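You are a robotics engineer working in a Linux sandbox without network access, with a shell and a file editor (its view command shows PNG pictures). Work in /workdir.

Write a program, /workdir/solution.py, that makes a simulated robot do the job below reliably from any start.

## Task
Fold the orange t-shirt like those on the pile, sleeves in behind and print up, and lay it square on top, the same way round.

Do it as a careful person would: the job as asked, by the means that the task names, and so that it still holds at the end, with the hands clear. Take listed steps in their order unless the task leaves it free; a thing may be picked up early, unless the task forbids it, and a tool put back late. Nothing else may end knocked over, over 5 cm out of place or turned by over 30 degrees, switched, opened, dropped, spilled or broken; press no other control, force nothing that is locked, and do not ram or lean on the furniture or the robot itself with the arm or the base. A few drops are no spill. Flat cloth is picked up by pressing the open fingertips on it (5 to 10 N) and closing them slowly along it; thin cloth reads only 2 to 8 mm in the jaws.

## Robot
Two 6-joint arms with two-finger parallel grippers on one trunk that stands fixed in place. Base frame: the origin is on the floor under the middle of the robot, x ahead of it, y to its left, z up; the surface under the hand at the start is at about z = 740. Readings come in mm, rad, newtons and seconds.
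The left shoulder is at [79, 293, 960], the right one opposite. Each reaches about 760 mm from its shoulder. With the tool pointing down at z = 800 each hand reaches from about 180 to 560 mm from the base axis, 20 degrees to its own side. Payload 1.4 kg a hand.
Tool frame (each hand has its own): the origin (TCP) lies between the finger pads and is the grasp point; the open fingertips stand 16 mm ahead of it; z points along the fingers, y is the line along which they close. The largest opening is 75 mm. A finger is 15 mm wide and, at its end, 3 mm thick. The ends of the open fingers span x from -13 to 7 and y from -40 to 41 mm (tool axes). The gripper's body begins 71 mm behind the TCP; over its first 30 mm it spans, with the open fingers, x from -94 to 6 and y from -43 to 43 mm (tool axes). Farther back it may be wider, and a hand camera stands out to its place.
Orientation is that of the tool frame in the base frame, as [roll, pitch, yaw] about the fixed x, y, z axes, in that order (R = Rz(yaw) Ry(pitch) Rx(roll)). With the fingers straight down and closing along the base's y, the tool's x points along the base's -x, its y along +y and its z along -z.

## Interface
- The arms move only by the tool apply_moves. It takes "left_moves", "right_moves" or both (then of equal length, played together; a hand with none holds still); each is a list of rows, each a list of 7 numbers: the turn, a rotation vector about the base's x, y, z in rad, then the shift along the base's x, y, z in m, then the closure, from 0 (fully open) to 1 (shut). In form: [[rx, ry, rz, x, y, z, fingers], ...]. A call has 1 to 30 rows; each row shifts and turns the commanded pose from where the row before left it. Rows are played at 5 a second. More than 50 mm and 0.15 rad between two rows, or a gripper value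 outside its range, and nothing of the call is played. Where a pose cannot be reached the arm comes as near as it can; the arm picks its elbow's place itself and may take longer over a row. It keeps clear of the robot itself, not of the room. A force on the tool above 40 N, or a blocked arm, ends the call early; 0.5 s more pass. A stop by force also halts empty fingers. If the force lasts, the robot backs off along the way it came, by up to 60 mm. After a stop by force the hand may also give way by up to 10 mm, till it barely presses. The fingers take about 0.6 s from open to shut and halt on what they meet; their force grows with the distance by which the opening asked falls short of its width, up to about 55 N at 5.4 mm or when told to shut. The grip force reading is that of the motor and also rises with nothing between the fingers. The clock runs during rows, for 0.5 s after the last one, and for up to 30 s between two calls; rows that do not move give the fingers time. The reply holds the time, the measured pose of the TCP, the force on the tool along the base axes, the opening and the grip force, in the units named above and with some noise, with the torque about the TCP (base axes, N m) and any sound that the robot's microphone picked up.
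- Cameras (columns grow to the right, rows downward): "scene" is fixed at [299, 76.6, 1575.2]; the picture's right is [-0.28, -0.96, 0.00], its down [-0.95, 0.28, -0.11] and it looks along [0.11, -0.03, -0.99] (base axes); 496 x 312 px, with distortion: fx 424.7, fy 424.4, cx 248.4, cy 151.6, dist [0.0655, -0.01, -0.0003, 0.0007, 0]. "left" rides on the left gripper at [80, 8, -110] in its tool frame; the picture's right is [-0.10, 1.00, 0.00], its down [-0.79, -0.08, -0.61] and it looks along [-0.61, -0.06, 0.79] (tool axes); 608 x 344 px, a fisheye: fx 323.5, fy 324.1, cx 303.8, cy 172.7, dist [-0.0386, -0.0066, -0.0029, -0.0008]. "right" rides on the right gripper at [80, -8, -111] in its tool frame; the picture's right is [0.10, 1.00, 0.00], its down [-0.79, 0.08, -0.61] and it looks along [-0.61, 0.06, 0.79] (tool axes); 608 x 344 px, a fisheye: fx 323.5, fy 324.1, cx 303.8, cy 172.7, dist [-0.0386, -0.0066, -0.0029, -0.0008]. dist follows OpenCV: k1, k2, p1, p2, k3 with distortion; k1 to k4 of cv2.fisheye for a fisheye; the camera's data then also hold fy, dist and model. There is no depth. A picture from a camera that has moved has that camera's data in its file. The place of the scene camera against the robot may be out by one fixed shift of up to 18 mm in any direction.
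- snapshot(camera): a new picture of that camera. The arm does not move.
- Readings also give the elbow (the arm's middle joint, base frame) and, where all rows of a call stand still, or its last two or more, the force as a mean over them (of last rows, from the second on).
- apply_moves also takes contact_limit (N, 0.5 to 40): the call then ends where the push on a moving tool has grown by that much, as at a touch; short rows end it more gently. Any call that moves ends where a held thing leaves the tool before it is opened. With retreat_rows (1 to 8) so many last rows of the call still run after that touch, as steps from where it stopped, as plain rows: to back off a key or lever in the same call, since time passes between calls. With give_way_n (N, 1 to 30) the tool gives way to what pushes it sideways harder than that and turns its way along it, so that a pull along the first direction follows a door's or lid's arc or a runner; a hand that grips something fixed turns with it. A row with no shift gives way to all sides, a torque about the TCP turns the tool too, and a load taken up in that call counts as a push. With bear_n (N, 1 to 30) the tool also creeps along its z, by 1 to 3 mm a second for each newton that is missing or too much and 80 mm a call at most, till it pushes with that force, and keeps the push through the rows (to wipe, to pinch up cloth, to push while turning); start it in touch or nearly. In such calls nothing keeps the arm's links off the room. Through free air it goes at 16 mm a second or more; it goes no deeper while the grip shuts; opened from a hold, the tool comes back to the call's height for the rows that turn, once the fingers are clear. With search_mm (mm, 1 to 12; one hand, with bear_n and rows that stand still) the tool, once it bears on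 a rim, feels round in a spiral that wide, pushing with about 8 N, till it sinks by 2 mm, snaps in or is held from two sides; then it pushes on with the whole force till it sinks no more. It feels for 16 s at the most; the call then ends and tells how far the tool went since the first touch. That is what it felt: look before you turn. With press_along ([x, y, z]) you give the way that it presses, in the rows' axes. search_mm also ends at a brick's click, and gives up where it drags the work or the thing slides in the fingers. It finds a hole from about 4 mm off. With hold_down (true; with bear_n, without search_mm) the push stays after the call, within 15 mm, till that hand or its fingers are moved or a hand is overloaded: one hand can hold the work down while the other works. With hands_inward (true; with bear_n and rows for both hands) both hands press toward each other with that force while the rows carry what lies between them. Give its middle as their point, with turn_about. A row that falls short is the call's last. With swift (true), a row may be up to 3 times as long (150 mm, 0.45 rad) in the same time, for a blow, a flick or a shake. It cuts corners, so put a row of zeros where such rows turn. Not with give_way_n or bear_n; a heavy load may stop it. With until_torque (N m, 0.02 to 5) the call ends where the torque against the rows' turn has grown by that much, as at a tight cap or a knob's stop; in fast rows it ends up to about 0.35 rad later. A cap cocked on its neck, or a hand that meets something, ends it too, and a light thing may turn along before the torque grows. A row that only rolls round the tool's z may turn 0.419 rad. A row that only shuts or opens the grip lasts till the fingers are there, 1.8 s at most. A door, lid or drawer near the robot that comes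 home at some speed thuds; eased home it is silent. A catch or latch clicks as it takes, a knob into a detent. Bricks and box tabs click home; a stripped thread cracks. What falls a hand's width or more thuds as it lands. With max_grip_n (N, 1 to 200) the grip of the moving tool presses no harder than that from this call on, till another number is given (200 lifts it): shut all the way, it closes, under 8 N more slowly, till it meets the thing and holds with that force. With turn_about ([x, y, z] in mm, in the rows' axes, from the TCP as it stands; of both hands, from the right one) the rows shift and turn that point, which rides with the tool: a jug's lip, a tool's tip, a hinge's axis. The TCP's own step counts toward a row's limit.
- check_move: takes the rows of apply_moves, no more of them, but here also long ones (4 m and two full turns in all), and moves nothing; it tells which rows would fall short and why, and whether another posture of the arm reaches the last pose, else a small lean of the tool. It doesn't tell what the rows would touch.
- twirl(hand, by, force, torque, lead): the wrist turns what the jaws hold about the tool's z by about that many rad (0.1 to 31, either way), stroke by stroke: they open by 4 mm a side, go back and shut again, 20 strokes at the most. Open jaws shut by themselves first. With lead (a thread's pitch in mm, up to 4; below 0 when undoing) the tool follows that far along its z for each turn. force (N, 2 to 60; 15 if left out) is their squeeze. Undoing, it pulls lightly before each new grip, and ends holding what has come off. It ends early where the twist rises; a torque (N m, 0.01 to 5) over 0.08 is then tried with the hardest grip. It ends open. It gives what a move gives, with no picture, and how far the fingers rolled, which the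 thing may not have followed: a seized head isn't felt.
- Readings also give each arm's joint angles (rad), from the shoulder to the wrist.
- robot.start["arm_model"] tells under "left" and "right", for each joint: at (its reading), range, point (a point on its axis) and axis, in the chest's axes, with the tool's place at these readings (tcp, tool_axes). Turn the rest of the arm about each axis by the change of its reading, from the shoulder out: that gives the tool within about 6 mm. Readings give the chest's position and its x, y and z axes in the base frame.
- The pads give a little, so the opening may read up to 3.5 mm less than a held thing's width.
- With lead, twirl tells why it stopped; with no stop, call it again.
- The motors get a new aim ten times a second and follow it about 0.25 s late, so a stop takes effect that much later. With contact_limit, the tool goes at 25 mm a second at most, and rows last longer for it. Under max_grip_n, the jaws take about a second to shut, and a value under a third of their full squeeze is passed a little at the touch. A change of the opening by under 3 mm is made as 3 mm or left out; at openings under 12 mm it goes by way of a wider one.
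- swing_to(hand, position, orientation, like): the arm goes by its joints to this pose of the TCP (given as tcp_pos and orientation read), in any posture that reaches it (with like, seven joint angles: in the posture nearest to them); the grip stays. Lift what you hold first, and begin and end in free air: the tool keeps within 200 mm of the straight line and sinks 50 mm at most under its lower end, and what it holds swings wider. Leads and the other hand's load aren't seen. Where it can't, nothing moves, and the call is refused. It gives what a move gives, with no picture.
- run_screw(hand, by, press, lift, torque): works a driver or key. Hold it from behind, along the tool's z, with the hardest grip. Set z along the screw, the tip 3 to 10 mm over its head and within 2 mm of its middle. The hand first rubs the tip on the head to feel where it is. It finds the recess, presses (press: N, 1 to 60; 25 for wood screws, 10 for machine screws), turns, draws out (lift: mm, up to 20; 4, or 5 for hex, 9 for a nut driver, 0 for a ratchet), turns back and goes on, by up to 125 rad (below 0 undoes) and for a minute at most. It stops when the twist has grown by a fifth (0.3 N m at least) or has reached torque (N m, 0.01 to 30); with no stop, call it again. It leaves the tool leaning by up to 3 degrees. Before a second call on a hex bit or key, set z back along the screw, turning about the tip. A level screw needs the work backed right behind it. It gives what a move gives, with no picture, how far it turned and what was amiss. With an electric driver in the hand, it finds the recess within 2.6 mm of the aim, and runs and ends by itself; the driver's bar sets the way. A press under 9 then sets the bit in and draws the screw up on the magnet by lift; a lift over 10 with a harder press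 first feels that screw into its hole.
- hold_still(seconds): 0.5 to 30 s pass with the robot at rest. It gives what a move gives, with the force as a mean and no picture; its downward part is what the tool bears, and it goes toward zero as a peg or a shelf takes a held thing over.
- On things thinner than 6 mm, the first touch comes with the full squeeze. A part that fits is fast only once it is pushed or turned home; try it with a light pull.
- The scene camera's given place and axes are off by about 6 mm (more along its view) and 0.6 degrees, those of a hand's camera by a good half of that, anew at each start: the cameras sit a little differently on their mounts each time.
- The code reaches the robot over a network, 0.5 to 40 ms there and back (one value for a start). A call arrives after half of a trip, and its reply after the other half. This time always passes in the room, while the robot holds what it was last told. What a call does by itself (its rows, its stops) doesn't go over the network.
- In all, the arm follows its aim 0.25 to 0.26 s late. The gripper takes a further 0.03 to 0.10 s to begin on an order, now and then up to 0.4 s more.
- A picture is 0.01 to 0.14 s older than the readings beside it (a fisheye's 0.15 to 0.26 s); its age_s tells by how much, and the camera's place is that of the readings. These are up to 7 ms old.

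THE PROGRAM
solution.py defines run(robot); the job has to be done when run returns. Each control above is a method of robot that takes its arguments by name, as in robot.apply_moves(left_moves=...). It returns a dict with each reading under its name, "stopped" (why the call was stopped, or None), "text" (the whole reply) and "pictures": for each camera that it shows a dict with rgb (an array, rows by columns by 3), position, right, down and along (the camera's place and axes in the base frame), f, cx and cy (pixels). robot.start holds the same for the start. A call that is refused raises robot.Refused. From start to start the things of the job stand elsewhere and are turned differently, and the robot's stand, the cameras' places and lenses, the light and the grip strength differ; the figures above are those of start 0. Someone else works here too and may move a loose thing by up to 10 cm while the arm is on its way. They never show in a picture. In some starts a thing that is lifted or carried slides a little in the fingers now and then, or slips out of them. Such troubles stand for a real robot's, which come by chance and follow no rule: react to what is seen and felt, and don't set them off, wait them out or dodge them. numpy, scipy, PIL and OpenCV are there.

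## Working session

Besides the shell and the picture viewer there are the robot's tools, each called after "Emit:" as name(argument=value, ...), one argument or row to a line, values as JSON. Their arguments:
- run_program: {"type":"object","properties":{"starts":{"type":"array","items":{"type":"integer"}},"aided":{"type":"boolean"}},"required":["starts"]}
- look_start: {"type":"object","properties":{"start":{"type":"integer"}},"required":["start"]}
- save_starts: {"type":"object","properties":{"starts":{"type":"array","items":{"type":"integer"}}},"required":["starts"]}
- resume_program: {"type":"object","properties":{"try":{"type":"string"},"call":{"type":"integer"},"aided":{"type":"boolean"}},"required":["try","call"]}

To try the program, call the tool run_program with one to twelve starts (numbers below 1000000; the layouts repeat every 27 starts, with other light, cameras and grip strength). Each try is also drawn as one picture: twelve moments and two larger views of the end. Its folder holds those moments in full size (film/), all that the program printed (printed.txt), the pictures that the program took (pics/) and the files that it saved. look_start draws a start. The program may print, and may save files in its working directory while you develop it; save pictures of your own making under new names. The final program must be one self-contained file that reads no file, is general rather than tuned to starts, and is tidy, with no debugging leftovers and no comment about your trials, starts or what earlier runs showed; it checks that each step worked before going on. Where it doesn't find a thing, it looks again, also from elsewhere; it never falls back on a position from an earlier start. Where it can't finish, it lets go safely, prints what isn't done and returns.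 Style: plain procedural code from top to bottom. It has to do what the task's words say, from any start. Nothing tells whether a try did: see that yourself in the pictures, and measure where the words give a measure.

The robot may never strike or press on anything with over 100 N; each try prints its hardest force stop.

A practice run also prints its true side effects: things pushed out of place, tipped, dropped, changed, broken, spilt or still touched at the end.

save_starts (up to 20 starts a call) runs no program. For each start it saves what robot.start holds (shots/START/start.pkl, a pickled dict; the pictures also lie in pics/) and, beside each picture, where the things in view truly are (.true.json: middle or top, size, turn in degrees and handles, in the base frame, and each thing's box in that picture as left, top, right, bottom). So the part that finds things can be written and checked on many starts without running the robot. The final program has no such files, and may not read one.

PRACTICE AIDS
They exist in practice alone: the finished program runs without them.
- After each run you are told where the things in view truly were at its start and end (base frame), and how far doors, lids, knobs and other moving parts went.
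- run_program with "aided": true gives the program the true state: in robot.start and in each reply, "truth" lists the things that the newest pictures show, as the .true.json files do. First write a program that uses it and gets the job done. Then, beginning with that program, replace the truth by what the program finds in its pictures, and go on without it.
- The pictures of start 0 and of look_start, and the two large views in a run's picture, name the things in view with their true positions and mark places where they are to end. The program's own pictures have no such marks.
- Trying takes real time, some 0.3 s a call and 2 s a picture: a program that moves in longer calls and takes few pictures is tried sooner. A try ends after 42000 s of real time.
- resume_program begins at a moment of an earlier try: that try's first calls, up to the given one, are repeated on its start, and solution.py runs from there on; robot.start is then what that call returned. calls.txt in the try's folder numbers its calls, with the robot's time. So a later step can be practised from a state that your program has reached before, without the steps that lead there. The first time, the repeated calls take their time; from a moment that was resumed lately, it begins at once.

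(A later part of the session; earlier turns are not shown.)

View /workdir/tmp/m.png

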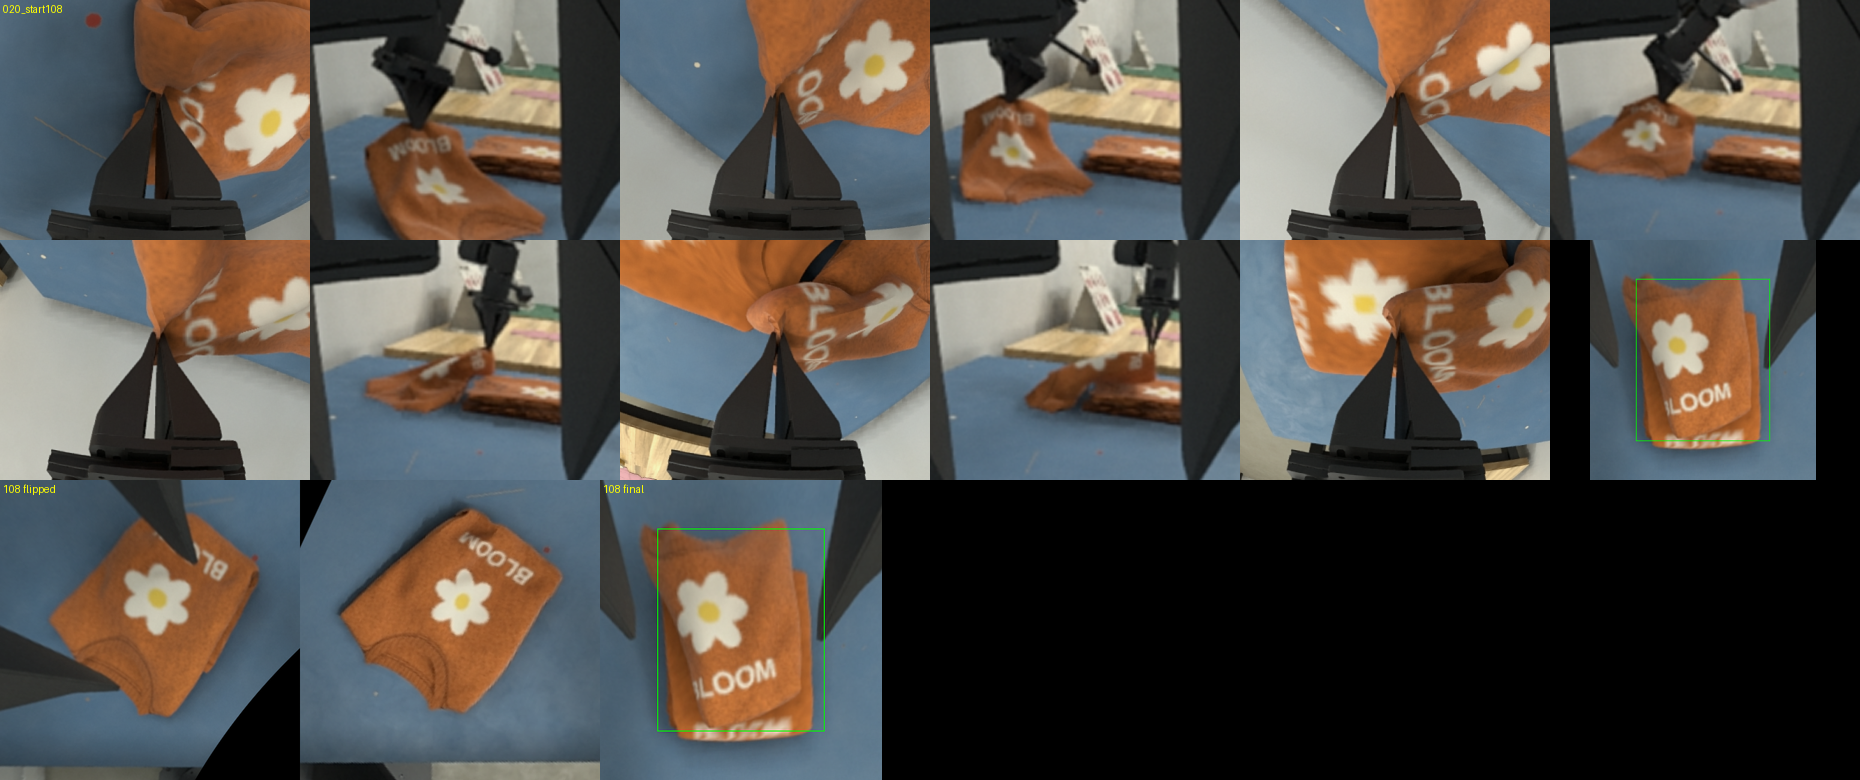

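```bash
cd /workdir/dev; ls -la; cat core.py
```

```text
total 364
drwxr-xr-x 5 agent agent  4096 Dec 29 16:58 .
drwxr-xr-x 9 agent agent  4096 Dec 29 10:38 ..
-rw-r--r-- 1 agent agent   407 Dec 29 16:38 aft.py
-rw-r--r-- 1 agent agent   678 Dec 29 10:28 cal1.py
-rw-r--r-- 1 agent agent  3173 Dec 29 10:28 cal2.py
-rw-r--r-- 1 agent agent  1249 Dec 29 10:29 cal3.py
-rw-r--r-- 1 agent agent  1984 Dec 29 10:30 cal4.py
-rw-r--r-- 1 agent agent  1111 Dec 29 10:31 cal5.py
-rw-r--r-- 1 agent agent  2012 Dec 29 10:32 cal6.py
-rw-r--r-- 1 agent agent  1560 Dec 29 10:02 cam.py
-rw-r--r-- 1 agent agent 23058 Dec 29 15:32 core.py
-rw-r--r-- 1 agent agent  1073 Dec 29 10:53 crop.py
-rw-r--r-- 1 agent agent  1832 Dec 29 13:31 devhead.py
-rw-r--r-- 1 agent agent  1421 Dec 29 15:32 devtail.py
-rw-r--r-- 1 agent agent  1630 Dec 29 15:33 dry.py
-rw-r--r-- 1 agent agent   650 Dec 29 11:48 dry8.py
-rw-r--r-- 1 agent agent   651 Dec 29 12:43 dry9.py
-rw-r--r-- 1 agent agent  1093 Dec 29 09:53 e1.py
-rw-r--r-- 1 agent agent   769 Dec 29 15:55 e10.py
-rw-r--r-- 1 agent agent  1171 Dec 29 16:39 e11.py
-rw-r--r-- 1 agent agent   181 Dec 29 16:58 e12.py
-rw-r--r-- 1 agent agent  1166 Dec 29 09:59 e2.py
-rw-r--r-- 1 agent agent  1578 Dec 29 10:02 e3.py
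-rw-r--r-- 1 agent agent  3035 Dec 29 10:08 e4.py
-rw-r--r-- 1 agent agent  1932 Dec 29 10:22 e5.py
-rw-r--r-- 1 agent agent  2256 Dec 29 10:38 e6.py
-rw-r--r-- 1 agent agent  7337 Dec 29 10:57 e7.py
-rw-r--r-- 1 agent agent 10646 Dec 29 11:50 e8.py
-rw-r--r-- 1 agent agent  9878 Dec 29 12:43 e9.py
-rw-r--r-- 1 agent agent   459 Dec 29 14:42 ends.py
-rw-r--r-- 1 agent agent  1814 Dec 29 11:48 fake.py
-rw-r--r-- 1 agent agent  1702 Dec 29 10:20 fit1.py
-rw-r--r-- 1 agent agent   722 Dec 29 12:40 fitL.py
-rw-r--r-- 1 agent agent  2480 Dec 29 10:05 fitbody.py
-rw-r--r-- 1 agent agent  1167 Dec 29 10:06 fitbody2.py
-rw-r--r-- 1 agent agent   618 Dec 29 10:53 gr.py
-rw-r--r-- 1 agent agent  4118 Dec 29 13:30 grasp.py
-rw-r--r-- 1 agent agent  1985 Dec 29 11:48 grasp_old.py
-rw-r--r-- 1 agent agent  1083 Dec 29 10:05 ik.py
-rw-r--r-- 1 agent agent  1271 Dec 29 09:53 kin.py
-rwxr-xr-x 1 agent agent    55 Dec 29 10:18 lg.sh
-rw-r--r-- 1 agent agent  2926 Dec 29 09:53 lib0.py
-rw-r--r-- 1 agent agent  4999 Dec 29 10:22 lib1.py
-rw-r--r-- 1 agent agent 15011 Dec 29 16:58 main.py
-rw-r--r-- 1 agent agent 13861 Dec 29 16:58 main_norun.py
-rw-r--r-- 1 agent agent    92 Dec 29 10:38 mk.sh
-rw-r--r-- 1 agent agent   659 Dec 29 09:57 mont.py
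-rw-r--r-- 1 agent agent   445 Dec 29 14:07 obs.py
-rw-r--r-- 1 agent agent  1325 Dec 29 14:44 offl.py
drwxr-xr-x 2 agent agent  4096 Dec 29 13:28 old11
drwxr-xr-x 2 agent agent  4096 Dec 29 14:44 old13
drwxr-xr-x 2 agent agent  4096 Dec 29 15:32 old14
-rw-r--r-- 1 agent agent  1971 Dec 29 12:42 pile.py
-rw-r--r-- 1 agent agent   330 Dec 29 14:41 res.sh
-rw-r--r-- 1 agent agent   966 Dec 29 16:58 rhead.py
-rw-r--r-- 1 agent agent   530 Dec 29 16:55 seq.py
-rw-r--r-- 1 agent agent   958 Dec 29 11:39 sheet.py
-rw-r--r-- 1 agent agent   341 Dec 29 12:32 stack.py
-rw-r--r-- 1 agent agent   857 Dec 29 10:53 steps.py
-rw-r--r-- 1 agent agent   692 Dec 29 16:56 strips.py
-rw-r--r-- 1 agent agent  1659 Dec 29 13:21 t_fl.py
-rw-r--r-- 1 agent agent   676 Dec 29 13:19 t_len.py
-rw-r--r-- 1 agent agent   848 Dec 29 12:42 t_pile.py
-rw-r--r-- 1 agent agent   911 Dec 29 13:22 t_sc.py
-rw-r--r-- 1 agent agent  1426 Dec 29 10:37 t_survey.py
-rw-r--r-- 1 agent agent   603 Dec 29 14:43 t_wb.py
-rw-r--r-- 1 agent agent   551 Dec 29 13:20 t_x.py
-rw-r--r-- 1 agent agent   792 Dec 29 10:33 tab.py
-rw-r--r-- 1 agent agent   932 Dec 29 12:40 tedge.py
-rw-r--r-- 1 agent agent  1193 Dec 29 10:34 tips.py
-rw-r--r-- 1 agent agent   511 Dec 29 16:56 tr.py
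-rw-r--r-- 1 agent agent  2778 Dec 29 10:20 vis.py
-rw-r--r-- 1 agent agent  1195 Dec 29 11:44 zoom.py
import cv2
import numpy as np
from scipy import ndimage
from scipy.interpolate import BPoly
from scipy.optimize import least_squares
from scipy.spatial.transform import Rotation

SIDE = {'left': 1, 'right': -1}
HAND = {1: 'left', -1: 'right'}
UP = np.array([0., 0., 1.])
TIP = np.array([-3., 0., 16.])      # middle of the fingertips in the tool frame
TABLE = 740.
PILE_TOP = TABLE + 42
LENGTH, WIDTH = 229., 189.          # of a folded shirt
FLOWER = 83.                        # from a folded shirt's fold edge to the middle of its flower
SIDE_FOLD = 99.                     # from the shirt's middle to the line about which a side is turned in
HEM_FOLD = 372.                     # how far along the shirt its hem is carried
BITE = 16.                          # how far in from its fold edge the fingers hold the packet
HAND_GAP = 116.                     # between the hands when both hold the fold edge
DRAWBAR = 125.                      # from the fingers to the point about which the towed packet turns
TOW_LOW, TOW_HIGH = TABLE + 32, TABLE + 105
TOW_LEAN, TOW_RAKE = 0., 0.
TOLERANCE = 25.
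TABLE_TINT = np.array([-.24, 0, .16])   # logarithm of the table's red, green and blue over its green

# Heights of the foot and of the top of the cloth's edge.
FLAT, STRIP, PACKET, PILE = TABLE + np.array([(3, 3), (5, 12), (7, 23), (8, 32)])

# Outlines of an open and of a folded shirt, as (along toward the collar, across from the middle).
HALF_SHIRT = np.array([(0, 167), (257, 167), (247, 205), (341, 257), (397, 167), (439, 72), (453, 55), (439, 22)], float)
HALF_FOLDED = np.array([(3, 45), (14, 82), (50, 88), (207, 91), (224, 48), (214, 14)], float)
SHIRT, FOLDED = (np.vstack([half * [1, -1], half[::-1]]) for half in (HALF_SHIRT, HALF_FOLDED))

# Expected size of the errors: camera shift and turn, then for an arm its six joint offsets and its shift.
SPREAD = {'scene': np.array([12, 12, 15, .6, .6, .6]),
          'left': np.array([2, 2, 2, .5, .4, .4, .6, .5, .8, 3, 2, 3, 20, 6, 6])}
SPREAD['right'] = SPREAD['left']

state = {}


class Trouble(Exception):
    """A step cannot be finished."""


# ---------------------------------------------------------------- geometry

def turn(axis, degrees):
    return cv2.Rodrigues(np.radians(degrees) * np.asarray(axis, float))[0]


def heading(degrees):
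    return np.array([np.cos(np.radians(degrees)), np.sin(np.radians(degrees)), 0.])


def bearing(vector):
    return np.degrees(np.arctan2(vector[1], vector[0]))


def lean(axes, tilt, toward):
    """Tilt a tool so that its fingers point toward the given bearing."""
    return turn(heading(toward - 90), tilt) @ axes


def tool(yaw=0., tilt=0., toward=0.):
    """Tool axes with the fingers down and the camera on the side opposite to yaw."""
    return lean(turn(UP, yaw) @ np.diag([-1., 1., -1.]), tilt, toward)


def place(frame, along, across, z=TABLE):
    """The point with these coordinates in a frame (x, y, yaw) on the table."""
    return np.array([frame[0], frame[1], z]) + along * heading(frame[2]) + across * heading(frame[2] + 90)


def within(frame, points):
    """The (along, across) coordinates of points in a frame."""
    return (np.asarray(points)[..., :2] - frame[:2]) @ turn(UP, frame[2])[:2, :2]


def box(length, width):
    return np.array([(0, -.5), (1, -.5), (1, .5), (0, .5)]) * [length, width]


def wrapped(degrees):
    return (degrees + 180) % 360 - 180


# ---------------------------------------------------------------- the arms

def arm_base(hand):
    return np.array([60., 300. * SIDE[hand], 960.])


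def joints(hand, tip, axes):
    """A point on each joint's axis, and the axes, for a tool pose as the motors read it."""
    wrist = tip - axes @ (TIP + [44, 0, 166.3])
    base = arm_base(hand)
    out = heading(bearing(wrist - base))
    across = np.cross(UP, out)
    link = axes[:, 2] - across * (axes[:, 2] @ across)
    link /= np.linalg.norm(link)
    shoulder, forearm_end = base + 20 * out, wrist - 74 * link
    span = np.linalg.norm(forearm_end - shoulder)
    line = (forearm_end - shoulder) / span
    part = (264 ** 2 - 252.2 ** 2 + span ** 2) / (2 * span)
    elbow = shoulder + part * line + np.sqrt(max(264 ** 2 - part ** 2, 0)) * np.cross(line, across)
    return (np.array([base, shoulder, elbow, forearm_end, wrist, wrist]),
            np.array([UP, across, across, across, np.cross(link, across), axes[:, 2]]))


def arm_error(posture, error):
    """The turn and shift that take what the motors read to where it truly is."""
    rotation, shift = np.eye(3), error[12:15]
    for point, axis, offset in zip(*posture, error[6:12]):
        step = turn(axis, offset)
        rotation, shift = rotation @ step, shift + rotation @ (point - step @ point)
    return rotation, shift


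def read_pose(hand):
    axes = Rotation.from_euler('xyz', state['reading'][hand + '_orientation']).as_matrix()
    return np.array(state['reading'][hand + '_tcp_pos']) + axes @ TIP, axes


def pose(hand):
    """Where the fingertips truly are."""
    tip, axes = read_pose(hand)
    rotation, shift = arm_error(joints(hand, tip, axes), state['error'][hand])
    return rotation @ tip + shift, rotation @ axes


def as_read(hand, tip, axes):
    """What the motors must read for the fingertips to be truly at this pose."""
    read = tip, axes
    for _ in range(2):
        rotation, shift = arm_error(joints(hand, *read), state['error'][hand])
        read = rotation.T @ (tip - shift), rotation.T @ axes
    return read


def in_reach(hand, tip, axes):
    points, _ = joints(hand, *as_read(hand, tip, axes))
    wrist_bend = (points[3] - points[2]) @ (points[4] - points[3]) / (252.2 * 74)
    return np.linalg.norm(points[3] - points[1]) < 494 and wrist_bend > -.14


def reaching(hand, tip, axes, toward=None):
    """The pose with the tool leaned just far enough to be in reach: first toward a bearing, then along the arm."""
    outward = bearing(tip - arm_base(hand))
    for tilt in range(80):
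        first = 0 if toward is None else min(tilt, 32)
        leaned = lean(lean(axes, first, toward or 0), tilt - first, outward)
        if in_reach(hand, tip, leaned):
            return tip, leaned
    return tip, lean(axes, 60, outward)


def free_yaw(hand, tip, yaw, limit=103):
    """The nearest yaw that the wrist's last joint allows at a place."""
    arm = bearing(tip - arm_base(hand))
    return arm + np.clip(yaw - arm, -limit, limit)


def move(ways, step=40., rows=1, **options):
    """Take each hand through its list of (tip, axes, opening); None keeps a value."""
    at = {hand: (*pose(hand), state['opening'][hand]) for hand in ways}
    paths = {hand: [(*read_pose(hand), None)] for hand in ways}
    for goals in zip(*ways.values()):
        ends = {hand: tuple(old if new is None else new for old, new in zip(at[hand], goal))
                for hand, goal in zip(ways, goals)}
        turns = {hand: Rotation.from_matrix(ends[hand][1] @ at[hand][1].T).as_rotvec() for hand in ways}
        count = int(np.ceil(max([rows] + [np.linalg.norm(ends[hand][0] - at[hand][0]) / step for hand in ways]
                                + [np.linalg.norm(t) / .125 for t in turns.values()])))
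        for hand, (tip, axes, opening) in at.items():
            for k in np.arange(1, count + 1) / count:
                read = as_read(hand, tip + k * (ends[hand][0] - tip), cv2.Rodrigues(k * turns[hand])[0] @ axes)
                paths[hand].append((*read, opening + k * (ends[hand][2] - opening)))
        at = ends
    moves = {hand: [np.r_[Rotation.from_matrix(b[1] @ a[1].T).as_rotvec(),
                          (b[0] - b[1] @ TIP - a[0] + a[1] @ TIP) / 1000, np.clip(1 - b[2] / 75, 0, 1)].tolist()
                    for a, b in zip(path, path[1:])] for hand, path in paths.items()}
    for first in range(0, max(map(len, moves.values())), 30):
        part = {hand: rows_of[first:first + 30] for hand, rows_of in moves.items()}
        state['reading'] = state['robot'].apply_moves(**{hand + '_moves': r for hand, r in part.items()}, **options)
        trace(at, part)  #DEV
        for hand, rows_of in part.items():
            state['opening'][hand] = 75 * (1 - rows_of[-1][6])
        if state['reading']['stopped'] and 'bear_n' not in options:
            raise Trouble(f"a move was stopped ({state['reading']['stopped']})")


def go(goals, **options):
    move({hand: [goal] for hand, goal in goals.items()}, **options)


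def rest():
    state['reading'] = state['robot'].hold_still(seconds=.5)
    state['n'] += 1  #DEV


def park(hands=tuple(SIDE)):
    """Lift the hands and take them to their own sides, out of the scene camera's view."""
    ways = {}
    for hand in hands:
        tip, axes = pose(hand)
        above = np.array([max(tip[0], 280), tip[1], max(tip[2], 870)])
        ways[hand] = [(*reaching(hand, above, axes), None),
                      (np.array([280., 440. * SIDE[hand], 930.]), tool(20 * SIDE[hand]), 75)]
    move(ways, step=44)


def let_go():
    """Open the fingers where they are and take the hands away."""
    for _ in range(3):
        try:
            go({hand: (None, None, max(state['opening'][hand], 30)) for hand in SIDE}, rows=3)
            return park()
        except Trouble as trouble:
            print('While letting go:', trouble)


# ---------------------------------------------------------------- seeing

def balanced(camera, rgb):
    """The picture without its camera's colour cast, judged by the table, which is the bluest thing in view."""
    pixels = cv2.blur(rgb, (5, 5))[::4, ::4].reshape(-1, 3) + 4.
    brightness = pixels.sum(1)
    tints = np.log(pixels / pixels[:, 1:2])[brightness >= min(150, np.median(brightness))]
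    blueness = tints[:, 2] - tints[:, 0]
    state['tints'][camera].append(np.median(tints[blueness >= np.percentile(blueness, 85)], 0))
    return np.clip(rgb * np.exp(TABLE_TINT - np.median(state['tints'][camera], 0)), 0, 255).astype(np.uint8)


def colours(rgb):
    """The smoothed picture and its masks of orange cloth and of blue table."""
    image = cv2.GaussianBlur(rgb.astype(np.float32), (0, 0), .7) + 4
    red, green, blue = image.transpose(2, 0, 1)
    return image, (red > 1.3 * green) & (red > 1.6 * blue) & (red > 45), (blue > 1.2 * red) & (blue > 30)


def cloth_edges(rgb):
    """Pixels where cloth meets table, to a fraction of a pixel, and the directions out of the cloth."""
    image, cloth, table = colours(rgb)
    cloth = cv2.morphologyEx(cloth.astype(np.uint8), cv2.MORPH_OPEN, np.ones((3, 3), np.uint8))
    contours = cv2.findContours(cloth, cv2.RETR_EXTERNAL, cv2.CHAIN_APPROX_NONE)[0]
    pixels = np.vstack([c[::3, 0] for c in contours if len(c) > 40] + [np.zeros((0, 2), int)])
    slope = np.gradient(cv2.GaussianBlur(cloth.astype(np.float32), (0, 0), 2))
    outward = -np.stack(slope[::-1], -1)[pixels[:, 1], pixels[:, 0]]
    outward /= np.linalg.norm(outward, axis=1, keepdims=True) + 1e-9
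    steps = np.arange(-4, 5.1, .5)
    probes = (pixels[:, None] + steps[:, None] * outward[:, None]).transpose(2, 0, 1)[::-1]
    on_cloth, on_table, redness = (ndimage.map_coordinates(layer.astype(np.float32), probes, order=1)
                                   for layer in (cloth, table, image[..., 0] - image[..., 2]))
    clean = (on_cloth[:, :3].min(1) > .5) & (on_table[:, -3:].min(1) > .5)
    inside, outside = redness[:, :3].mean(1, keepdims=True), redness[:, -3:].mean(1, keepdims=True)
    depth = np.clip((redness - outside) / np.maximum(inside - outside, 1), 0, 1).sum(1, keepdims=True)
    return (pixels + (steps[0] - .25 + depth / 2) * outward)[clean], outward[clean]


def rays(picture, pixels):
    """The directions of pixels in the camera's own axes."""
    if not len(pixels):
        return np.zeros((0, 3))
    matrix = np.array([[picture['f'], 0, picture['cx']], [0, picture['fy'], picture['cy']], [0, 0, 1.]])
    undistort = cv2.fisheye.undistortPoints if picture['model'] == 'fisheye' else cv2.undistortPoints
    flat = undistort(np.asarray(pixels, float).reshape(-1, 1, 2), matrix, np.array(picture['dist'], float))
    return np.c_[flat[:, 0], np.ones(len(flat))]


def look(camera):
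    """Take a picture and note its cloth edges and the arm's posture."""
    reply = state['robot'].snapshot(camera=camera)
    state['n'] += 1; state['truth'] = reply.get('truth')  #DEV
    view = dict(reply['pictures'][camera], camera=camera)
    view['rgb'] = balanced(camera, view['rgb'])
    view['axes'] = np.array([view['right'], view['down'], view['along']]).T
    pixels, outward = cloth_edges(view['rgb'])
    view['edge'], view['next'] = rays(view, pixels), rays(view, pixels + outward[:, ::-1] * [-1, 1])
    if camera in SIDE:
        view['posture'] = joints(camera, *read_pose(camera))
    return view


def camera_pose(view, errors=None):
    error = (errors or state['error'])[view['camera']]
    position, axes = view['position'] + view['axes'] @ error[:3], view['axes'] @ turn(error[3:6], 1)
    if view['camera'] in SIDE:
        rotation, shift = arm_error(view['posture'], error)
        position, axes = rotation @ position + shift, rotation @ axes
    return position, axes


def on_level(camera, directions, z):
    """Where a camera's rays meet the level plane at height z."""
    position, axes = camera
    directions = directions @ axes.T
    return position[:2] + directions[:, :2] * (z - position[2]) / np.minimum(directions[:, 2:], -.05)


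def edge_heights(view, levels):
    """The height of each edge point: an edge that faces the camera shows its foot, any other its top."""
    camera = camera_pose(view)
    points, beside = (on_level(camera, view[name], levels[0]) for name in ('edge', 'next'))
    tangent, sight = beside - points, points - camera[0][:2]
    return np.where(tangent[:, :1] * sight[:, 1:] > tangent[:, 1:] * sight[:, :1], levels[1], levels[0])


def edge_points(view, frame, levels):
    """A view's cloth edges and their outward normals in a frame, and how far each point can be trusted."""
    camera, z = camera_pose(view), edge_heights(view, levels)
    points, beside = (within(frame, on_level(camera, view[name], z)) for name in ('edge', 'next'))
    normals = (beside - points)[:, ::-1] * [-1, 1] / (np.linalg.norm(beside - points, axis=1, keepdims=True) + 1e-9)
    distance = np.hypot(np.linalg.norm(points - within(frame, camera[0]), axis=1), camera[0][2] - z[:, 0])
    trust = np.full(len(points), .7) if view['camera'] == 'scene' else (distance < 520) * 250 / np.maximum(distance, 200)
    return points, normals, trust


def seen_edges(views, frame, levels):
    """The trusted edge points of several views in a frame, and their normals."""
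    points, normals, trust = map(np.concatenate, zip(*(edge_points(view, frame, levels) for view in views)))
    return points[trust > 0], normals[trust > 0]


def edge_offset(views, point, outward, levels, window=30):
    """How far beyond a point, along the bearing outward, the cloth's edge is seen; None where there is none."""
    points, normals = seen_edges(views, np.r_[point[:2], outward], levels)
    near = (abs(points[:, 0]) < 35) & (abs(points[:, 1]) < window) & (normals[:, 0] > .75)
    if near.sum() < 4:
        return None
    points, normals = points[near], normals[near]
    return np.median(points[:, 0] + points[:, 1] * np.median(normals[:, 1] / normals[:, 0]))


def top_view(view, corner, shape, cell, z):
    """The picture redrawn as seen from straight above: rows along x, columns along y, black where unseen."""
    position, axes = camera_pose(view)
    grid = np.stack([*(np.indices(shape) * cell + np.reshape(corner, (2, 1, 1))), np.full(shape, z)], -1)
    local = ((grid - position) @ axes).reshape(-1, 1, 3)
    ahead = local[..., 2] > .45 * np.linalg.norm(local, axis=2)
    matrix = np.array([[view['f'], 0, view['cx']], [0, view['fy'], view['cy']], [0, 0, 1.]])
    project = cv2.fisheye.projectPoints if view['model'] == 'fisheye' else cv2.projectPoints
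    pixels = project(local, np.zeros(3), np.zeros(3), matrix, np.array(view['dist'], float))[0]
    pixels = np.where(ahead[..., None], pixels, -9).reshape(*shape, 2).astype(np.float32)
    return cv2.remap(view['rgb'], pixels, None, cv2.INTER_LINEAR)


def match_outline(views, outline, guess, levels, reach=140, spin=32):
    """The frame near a guess in which an outline covers most cloth and least table."""
    middle, cell = (outline.min(0) + outline.max(0)) / 2, 5.
    radius = int(np.linalg.norm(outline - middle, axis=1).max() / cell) + 7
    size = radius + int(reach / cell)
    corner = place(guess, *middle)[:2] - size * cell
    votes = np.zeros((2 * size + 1,) * 2, np.float32)
    for view in views:
        _, cloth, table = colours(top_view(view, corner, votes.shape, cell, np.mean(levels)))
        votes += cloth.astype(np.float32) - table
    best_score, best = 0, None
    for yaw in guess[2] + np.arange(-spin, spin + 1, 4):
        polygon = np.round((outline - middle) @ turn(UP, -yaw)[:2, :2] / cell + radius).astype(np.int32)
        mask = cv2.fillPoly(np.zeros((2 * radius + 1,) * 2, np.uint8), [polygon[:, ::-1]], 1)
        rim = cv2.dilate(mask, np.ones((11, 11), np.uint8)) - mask
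        scores = cv2.matchTemplate(np.sign(votes), mask.astype(np.float32) - rim, cv2.TM_CCORR)
        _, score, _, (column, row) = cv2.minMaxLoc(scores)
        if score > max(best_score, .3 * mask.sum()):
            best_score, best = score, np.r_[corner + (np.array([row, column]) + radius) * cell, yaw]
    if best is None:
        raise Trouble('the shirt was not found')
    return np.r_[place(best, *-middle)[:2], best[2]]


def nearest_sides(points, normals, outline):
    """For each edge point the nearest side of an outline that faces its way: distance, a point on it, its normal."""
    sides = np.roll(outline, -1, 0) - outline
    facing = np.c_[sides[:, 1], -sides[:, 0]] / np.linalg.norm(sides, axis=1, keepdims=True)
    offsets = points[:, None] - outline
    share = np.clip((offsets * sides).sum(2) / (sides * sides).sum(1), 0, 1)
    gaps = np.linalg.norm(offsets - share[..., None] * sides, axis=2) + 1000 * (normals @ facing.T < .8)
    nearest = gaps.argmin(1)
    return gaps.min(1), outline[nearest], facing[nearest]


def fit_outline(views, outline, frame, levels, calibrate=(), gates=(25, 12, 8)):
    """Refine an outline's frame, and the errors of the named cameras, on the edges seen.

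    Also gives the share of the edge points near the outline that lie on it."""
    cuts = np.cumsum([3] + [len(SPREAD[name]) for name in calibrate])
    for gate in np.repeat(gates, 2):
        pairs, all_gaps = [], []
        for view in views:
            points, normals, trust = edge_points(view, frame, levels)
            gaps, anchors, facing = nearest_sides(points, normals, outline)
            weight = trust * (gaps < gate) / np.hypot(1, 4 * gaps / gate)
            pairs.append((view, edge_heights(view, levels), anchors, facing, weight))
            all_gaps.append(gaps[trust > 0])

        def misfit(x):
            errors = dict(state['error'], **dict(zip(calibrate, np.split(x, cuts)[1:])))
            terms = [5 * errors[name] / SPREAD[name] for name in calibrate] + [.02 * (x[:3] - frame)]
            for view, z, anchors, facing, weight in pairs:
                points = within(x[:3], on_level(camera_pose(view, errors), view['edge'], z))
                terms.append(weight * ((points - anchors) * facing).sum(1))
            return np.concatenate(terms)

        x = least_squares(misfit, np.concatenate([frame] + [state['error'][name] for name in calibrate]), max_nfev=4).x
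        frame = x[:3]
        state['error'].update(zip(calibrate, np.split(x, cuts)[1:]))
    gaps = np.concatenate(all_gaps)
    return frame, (gaps < 6).sum() / max((gaps < 40).sum(), 40)


def measure(views, frame, length, width, levels):
    """The frame, length and width of the folded cloth near a frame."""
    frame = match_outline(views, box(length, width), frame, levels)
    for gates in ((50, 35), (25,)):
        frame = fit_outline(views, box(length, width), frame, levels, gates=gates)[0]
        middles = (length, 0), (length / 2, width / 2), (0, 0), (length / 2, -width / 2)
        far, left, near, right = (edge_offset(views, place(frame, *middle), frame[2] + 90 * k, levels, 70) or 0
                                  for k, middle in enumerate(middles))
        frame = np.r_[place(frame, -near, (left - right) / 2)[:2], frame[2]]
        length, width = length + far + near, width + left + right
    log('MEASURE', frame, round(length), round(width))  #DEV
    return frame, length, width


def find_print(view, near, reach=150):
    """The frame of the folded shirt that lies print up near a point, from its flower and lettering; or None."""
    corner, cell = near[:2] - 400, 2.5
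    image, cloth, table = colours(top_view(view, corner, (320, 320), cell, near[2]))
    if not cloth.any():
        return None
    light = ~cloth & ~table & (image[..., 1] > 1.25 * np.median(image[cloth][:, 1]))
    holes, count = ndimage.label(ndimage.binary_fill_holes(cloth) & ~cloth)
    flowers = [corner + cell * np.argwhere(holes == k).mean(0) for k in range(1, count + 1)
               if 2500 < light[holes == k].sum() * cell ** 2 < 9000]
    distances = [np.linalg.norm(flower - near[:2]) for flower in flowers]
    if min(distances, default=np.inf) > reach:
        return None
    flower = flowers[np.argmin(distances)]
    letters = corner + cell * np.argwhere(light & ndimage.binary_dilation(cloth, iterations=3)) - flower
    letters = letters[abs(np.linalg.norm(letters, axis=1) - 82) < 24]
    yaw = bearing(-letters.mean(0)) if len(letters) > 30 else 0.
    return np.r_[flower - FLOWER * heading(yaw)[:2], yaw]


def look_at(hand, target, yaw, distance=400.):
    """Look down at a point with a hand's camera, from as near the given yaw as the arm allows."""
    toward = bearing(target - arm_base(hand))
    for swerve, tilt in ((swerve, tilt) for swerve in range(0, 130, 12) for tilt in range(0, 55, 3)):
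        axes = lean(tool(free_yaw(hand, target, yaw + SIDE[hand] * swerve)), tilt, toward)
        tip = target + axes @ (np.array([-83, 0, 126.]) - distance * np.array([-.51, 0, .86]))
        if in_reach(hand, tip, axes) and tip[0] > 240:
            break
    go({hand: (tip, axes, 75)}, step=44)
    rest()
    return look(hand)


def look_over(frame, along):
    """Views of a place on the shirt, by the nearer hand's camera and, with the hand away, by the scene camera."""
    target = place(frame, along, 0)
    hand = 'left' if target[1] > -40 else 'right'
    view = look_at(hand, target, frame[2] - 90 * SIDE[hand])
    park([hand])
    return [view, look('scene')]


def check_unmoved(before):
    """Make sure that the cloth lies where an earlier picture of the scene camera shows it."""
    (_, cloth, table), (_, cloth_now, table_now) = colours(before['rgb']), colours(look('scene')['rgb'])
    if min(ndimage.binary_erosion(change).sum() for change in (cloth & table_now, table & cloth_now)) > 40:
        raise Trouble('the cloth has been moved')
```

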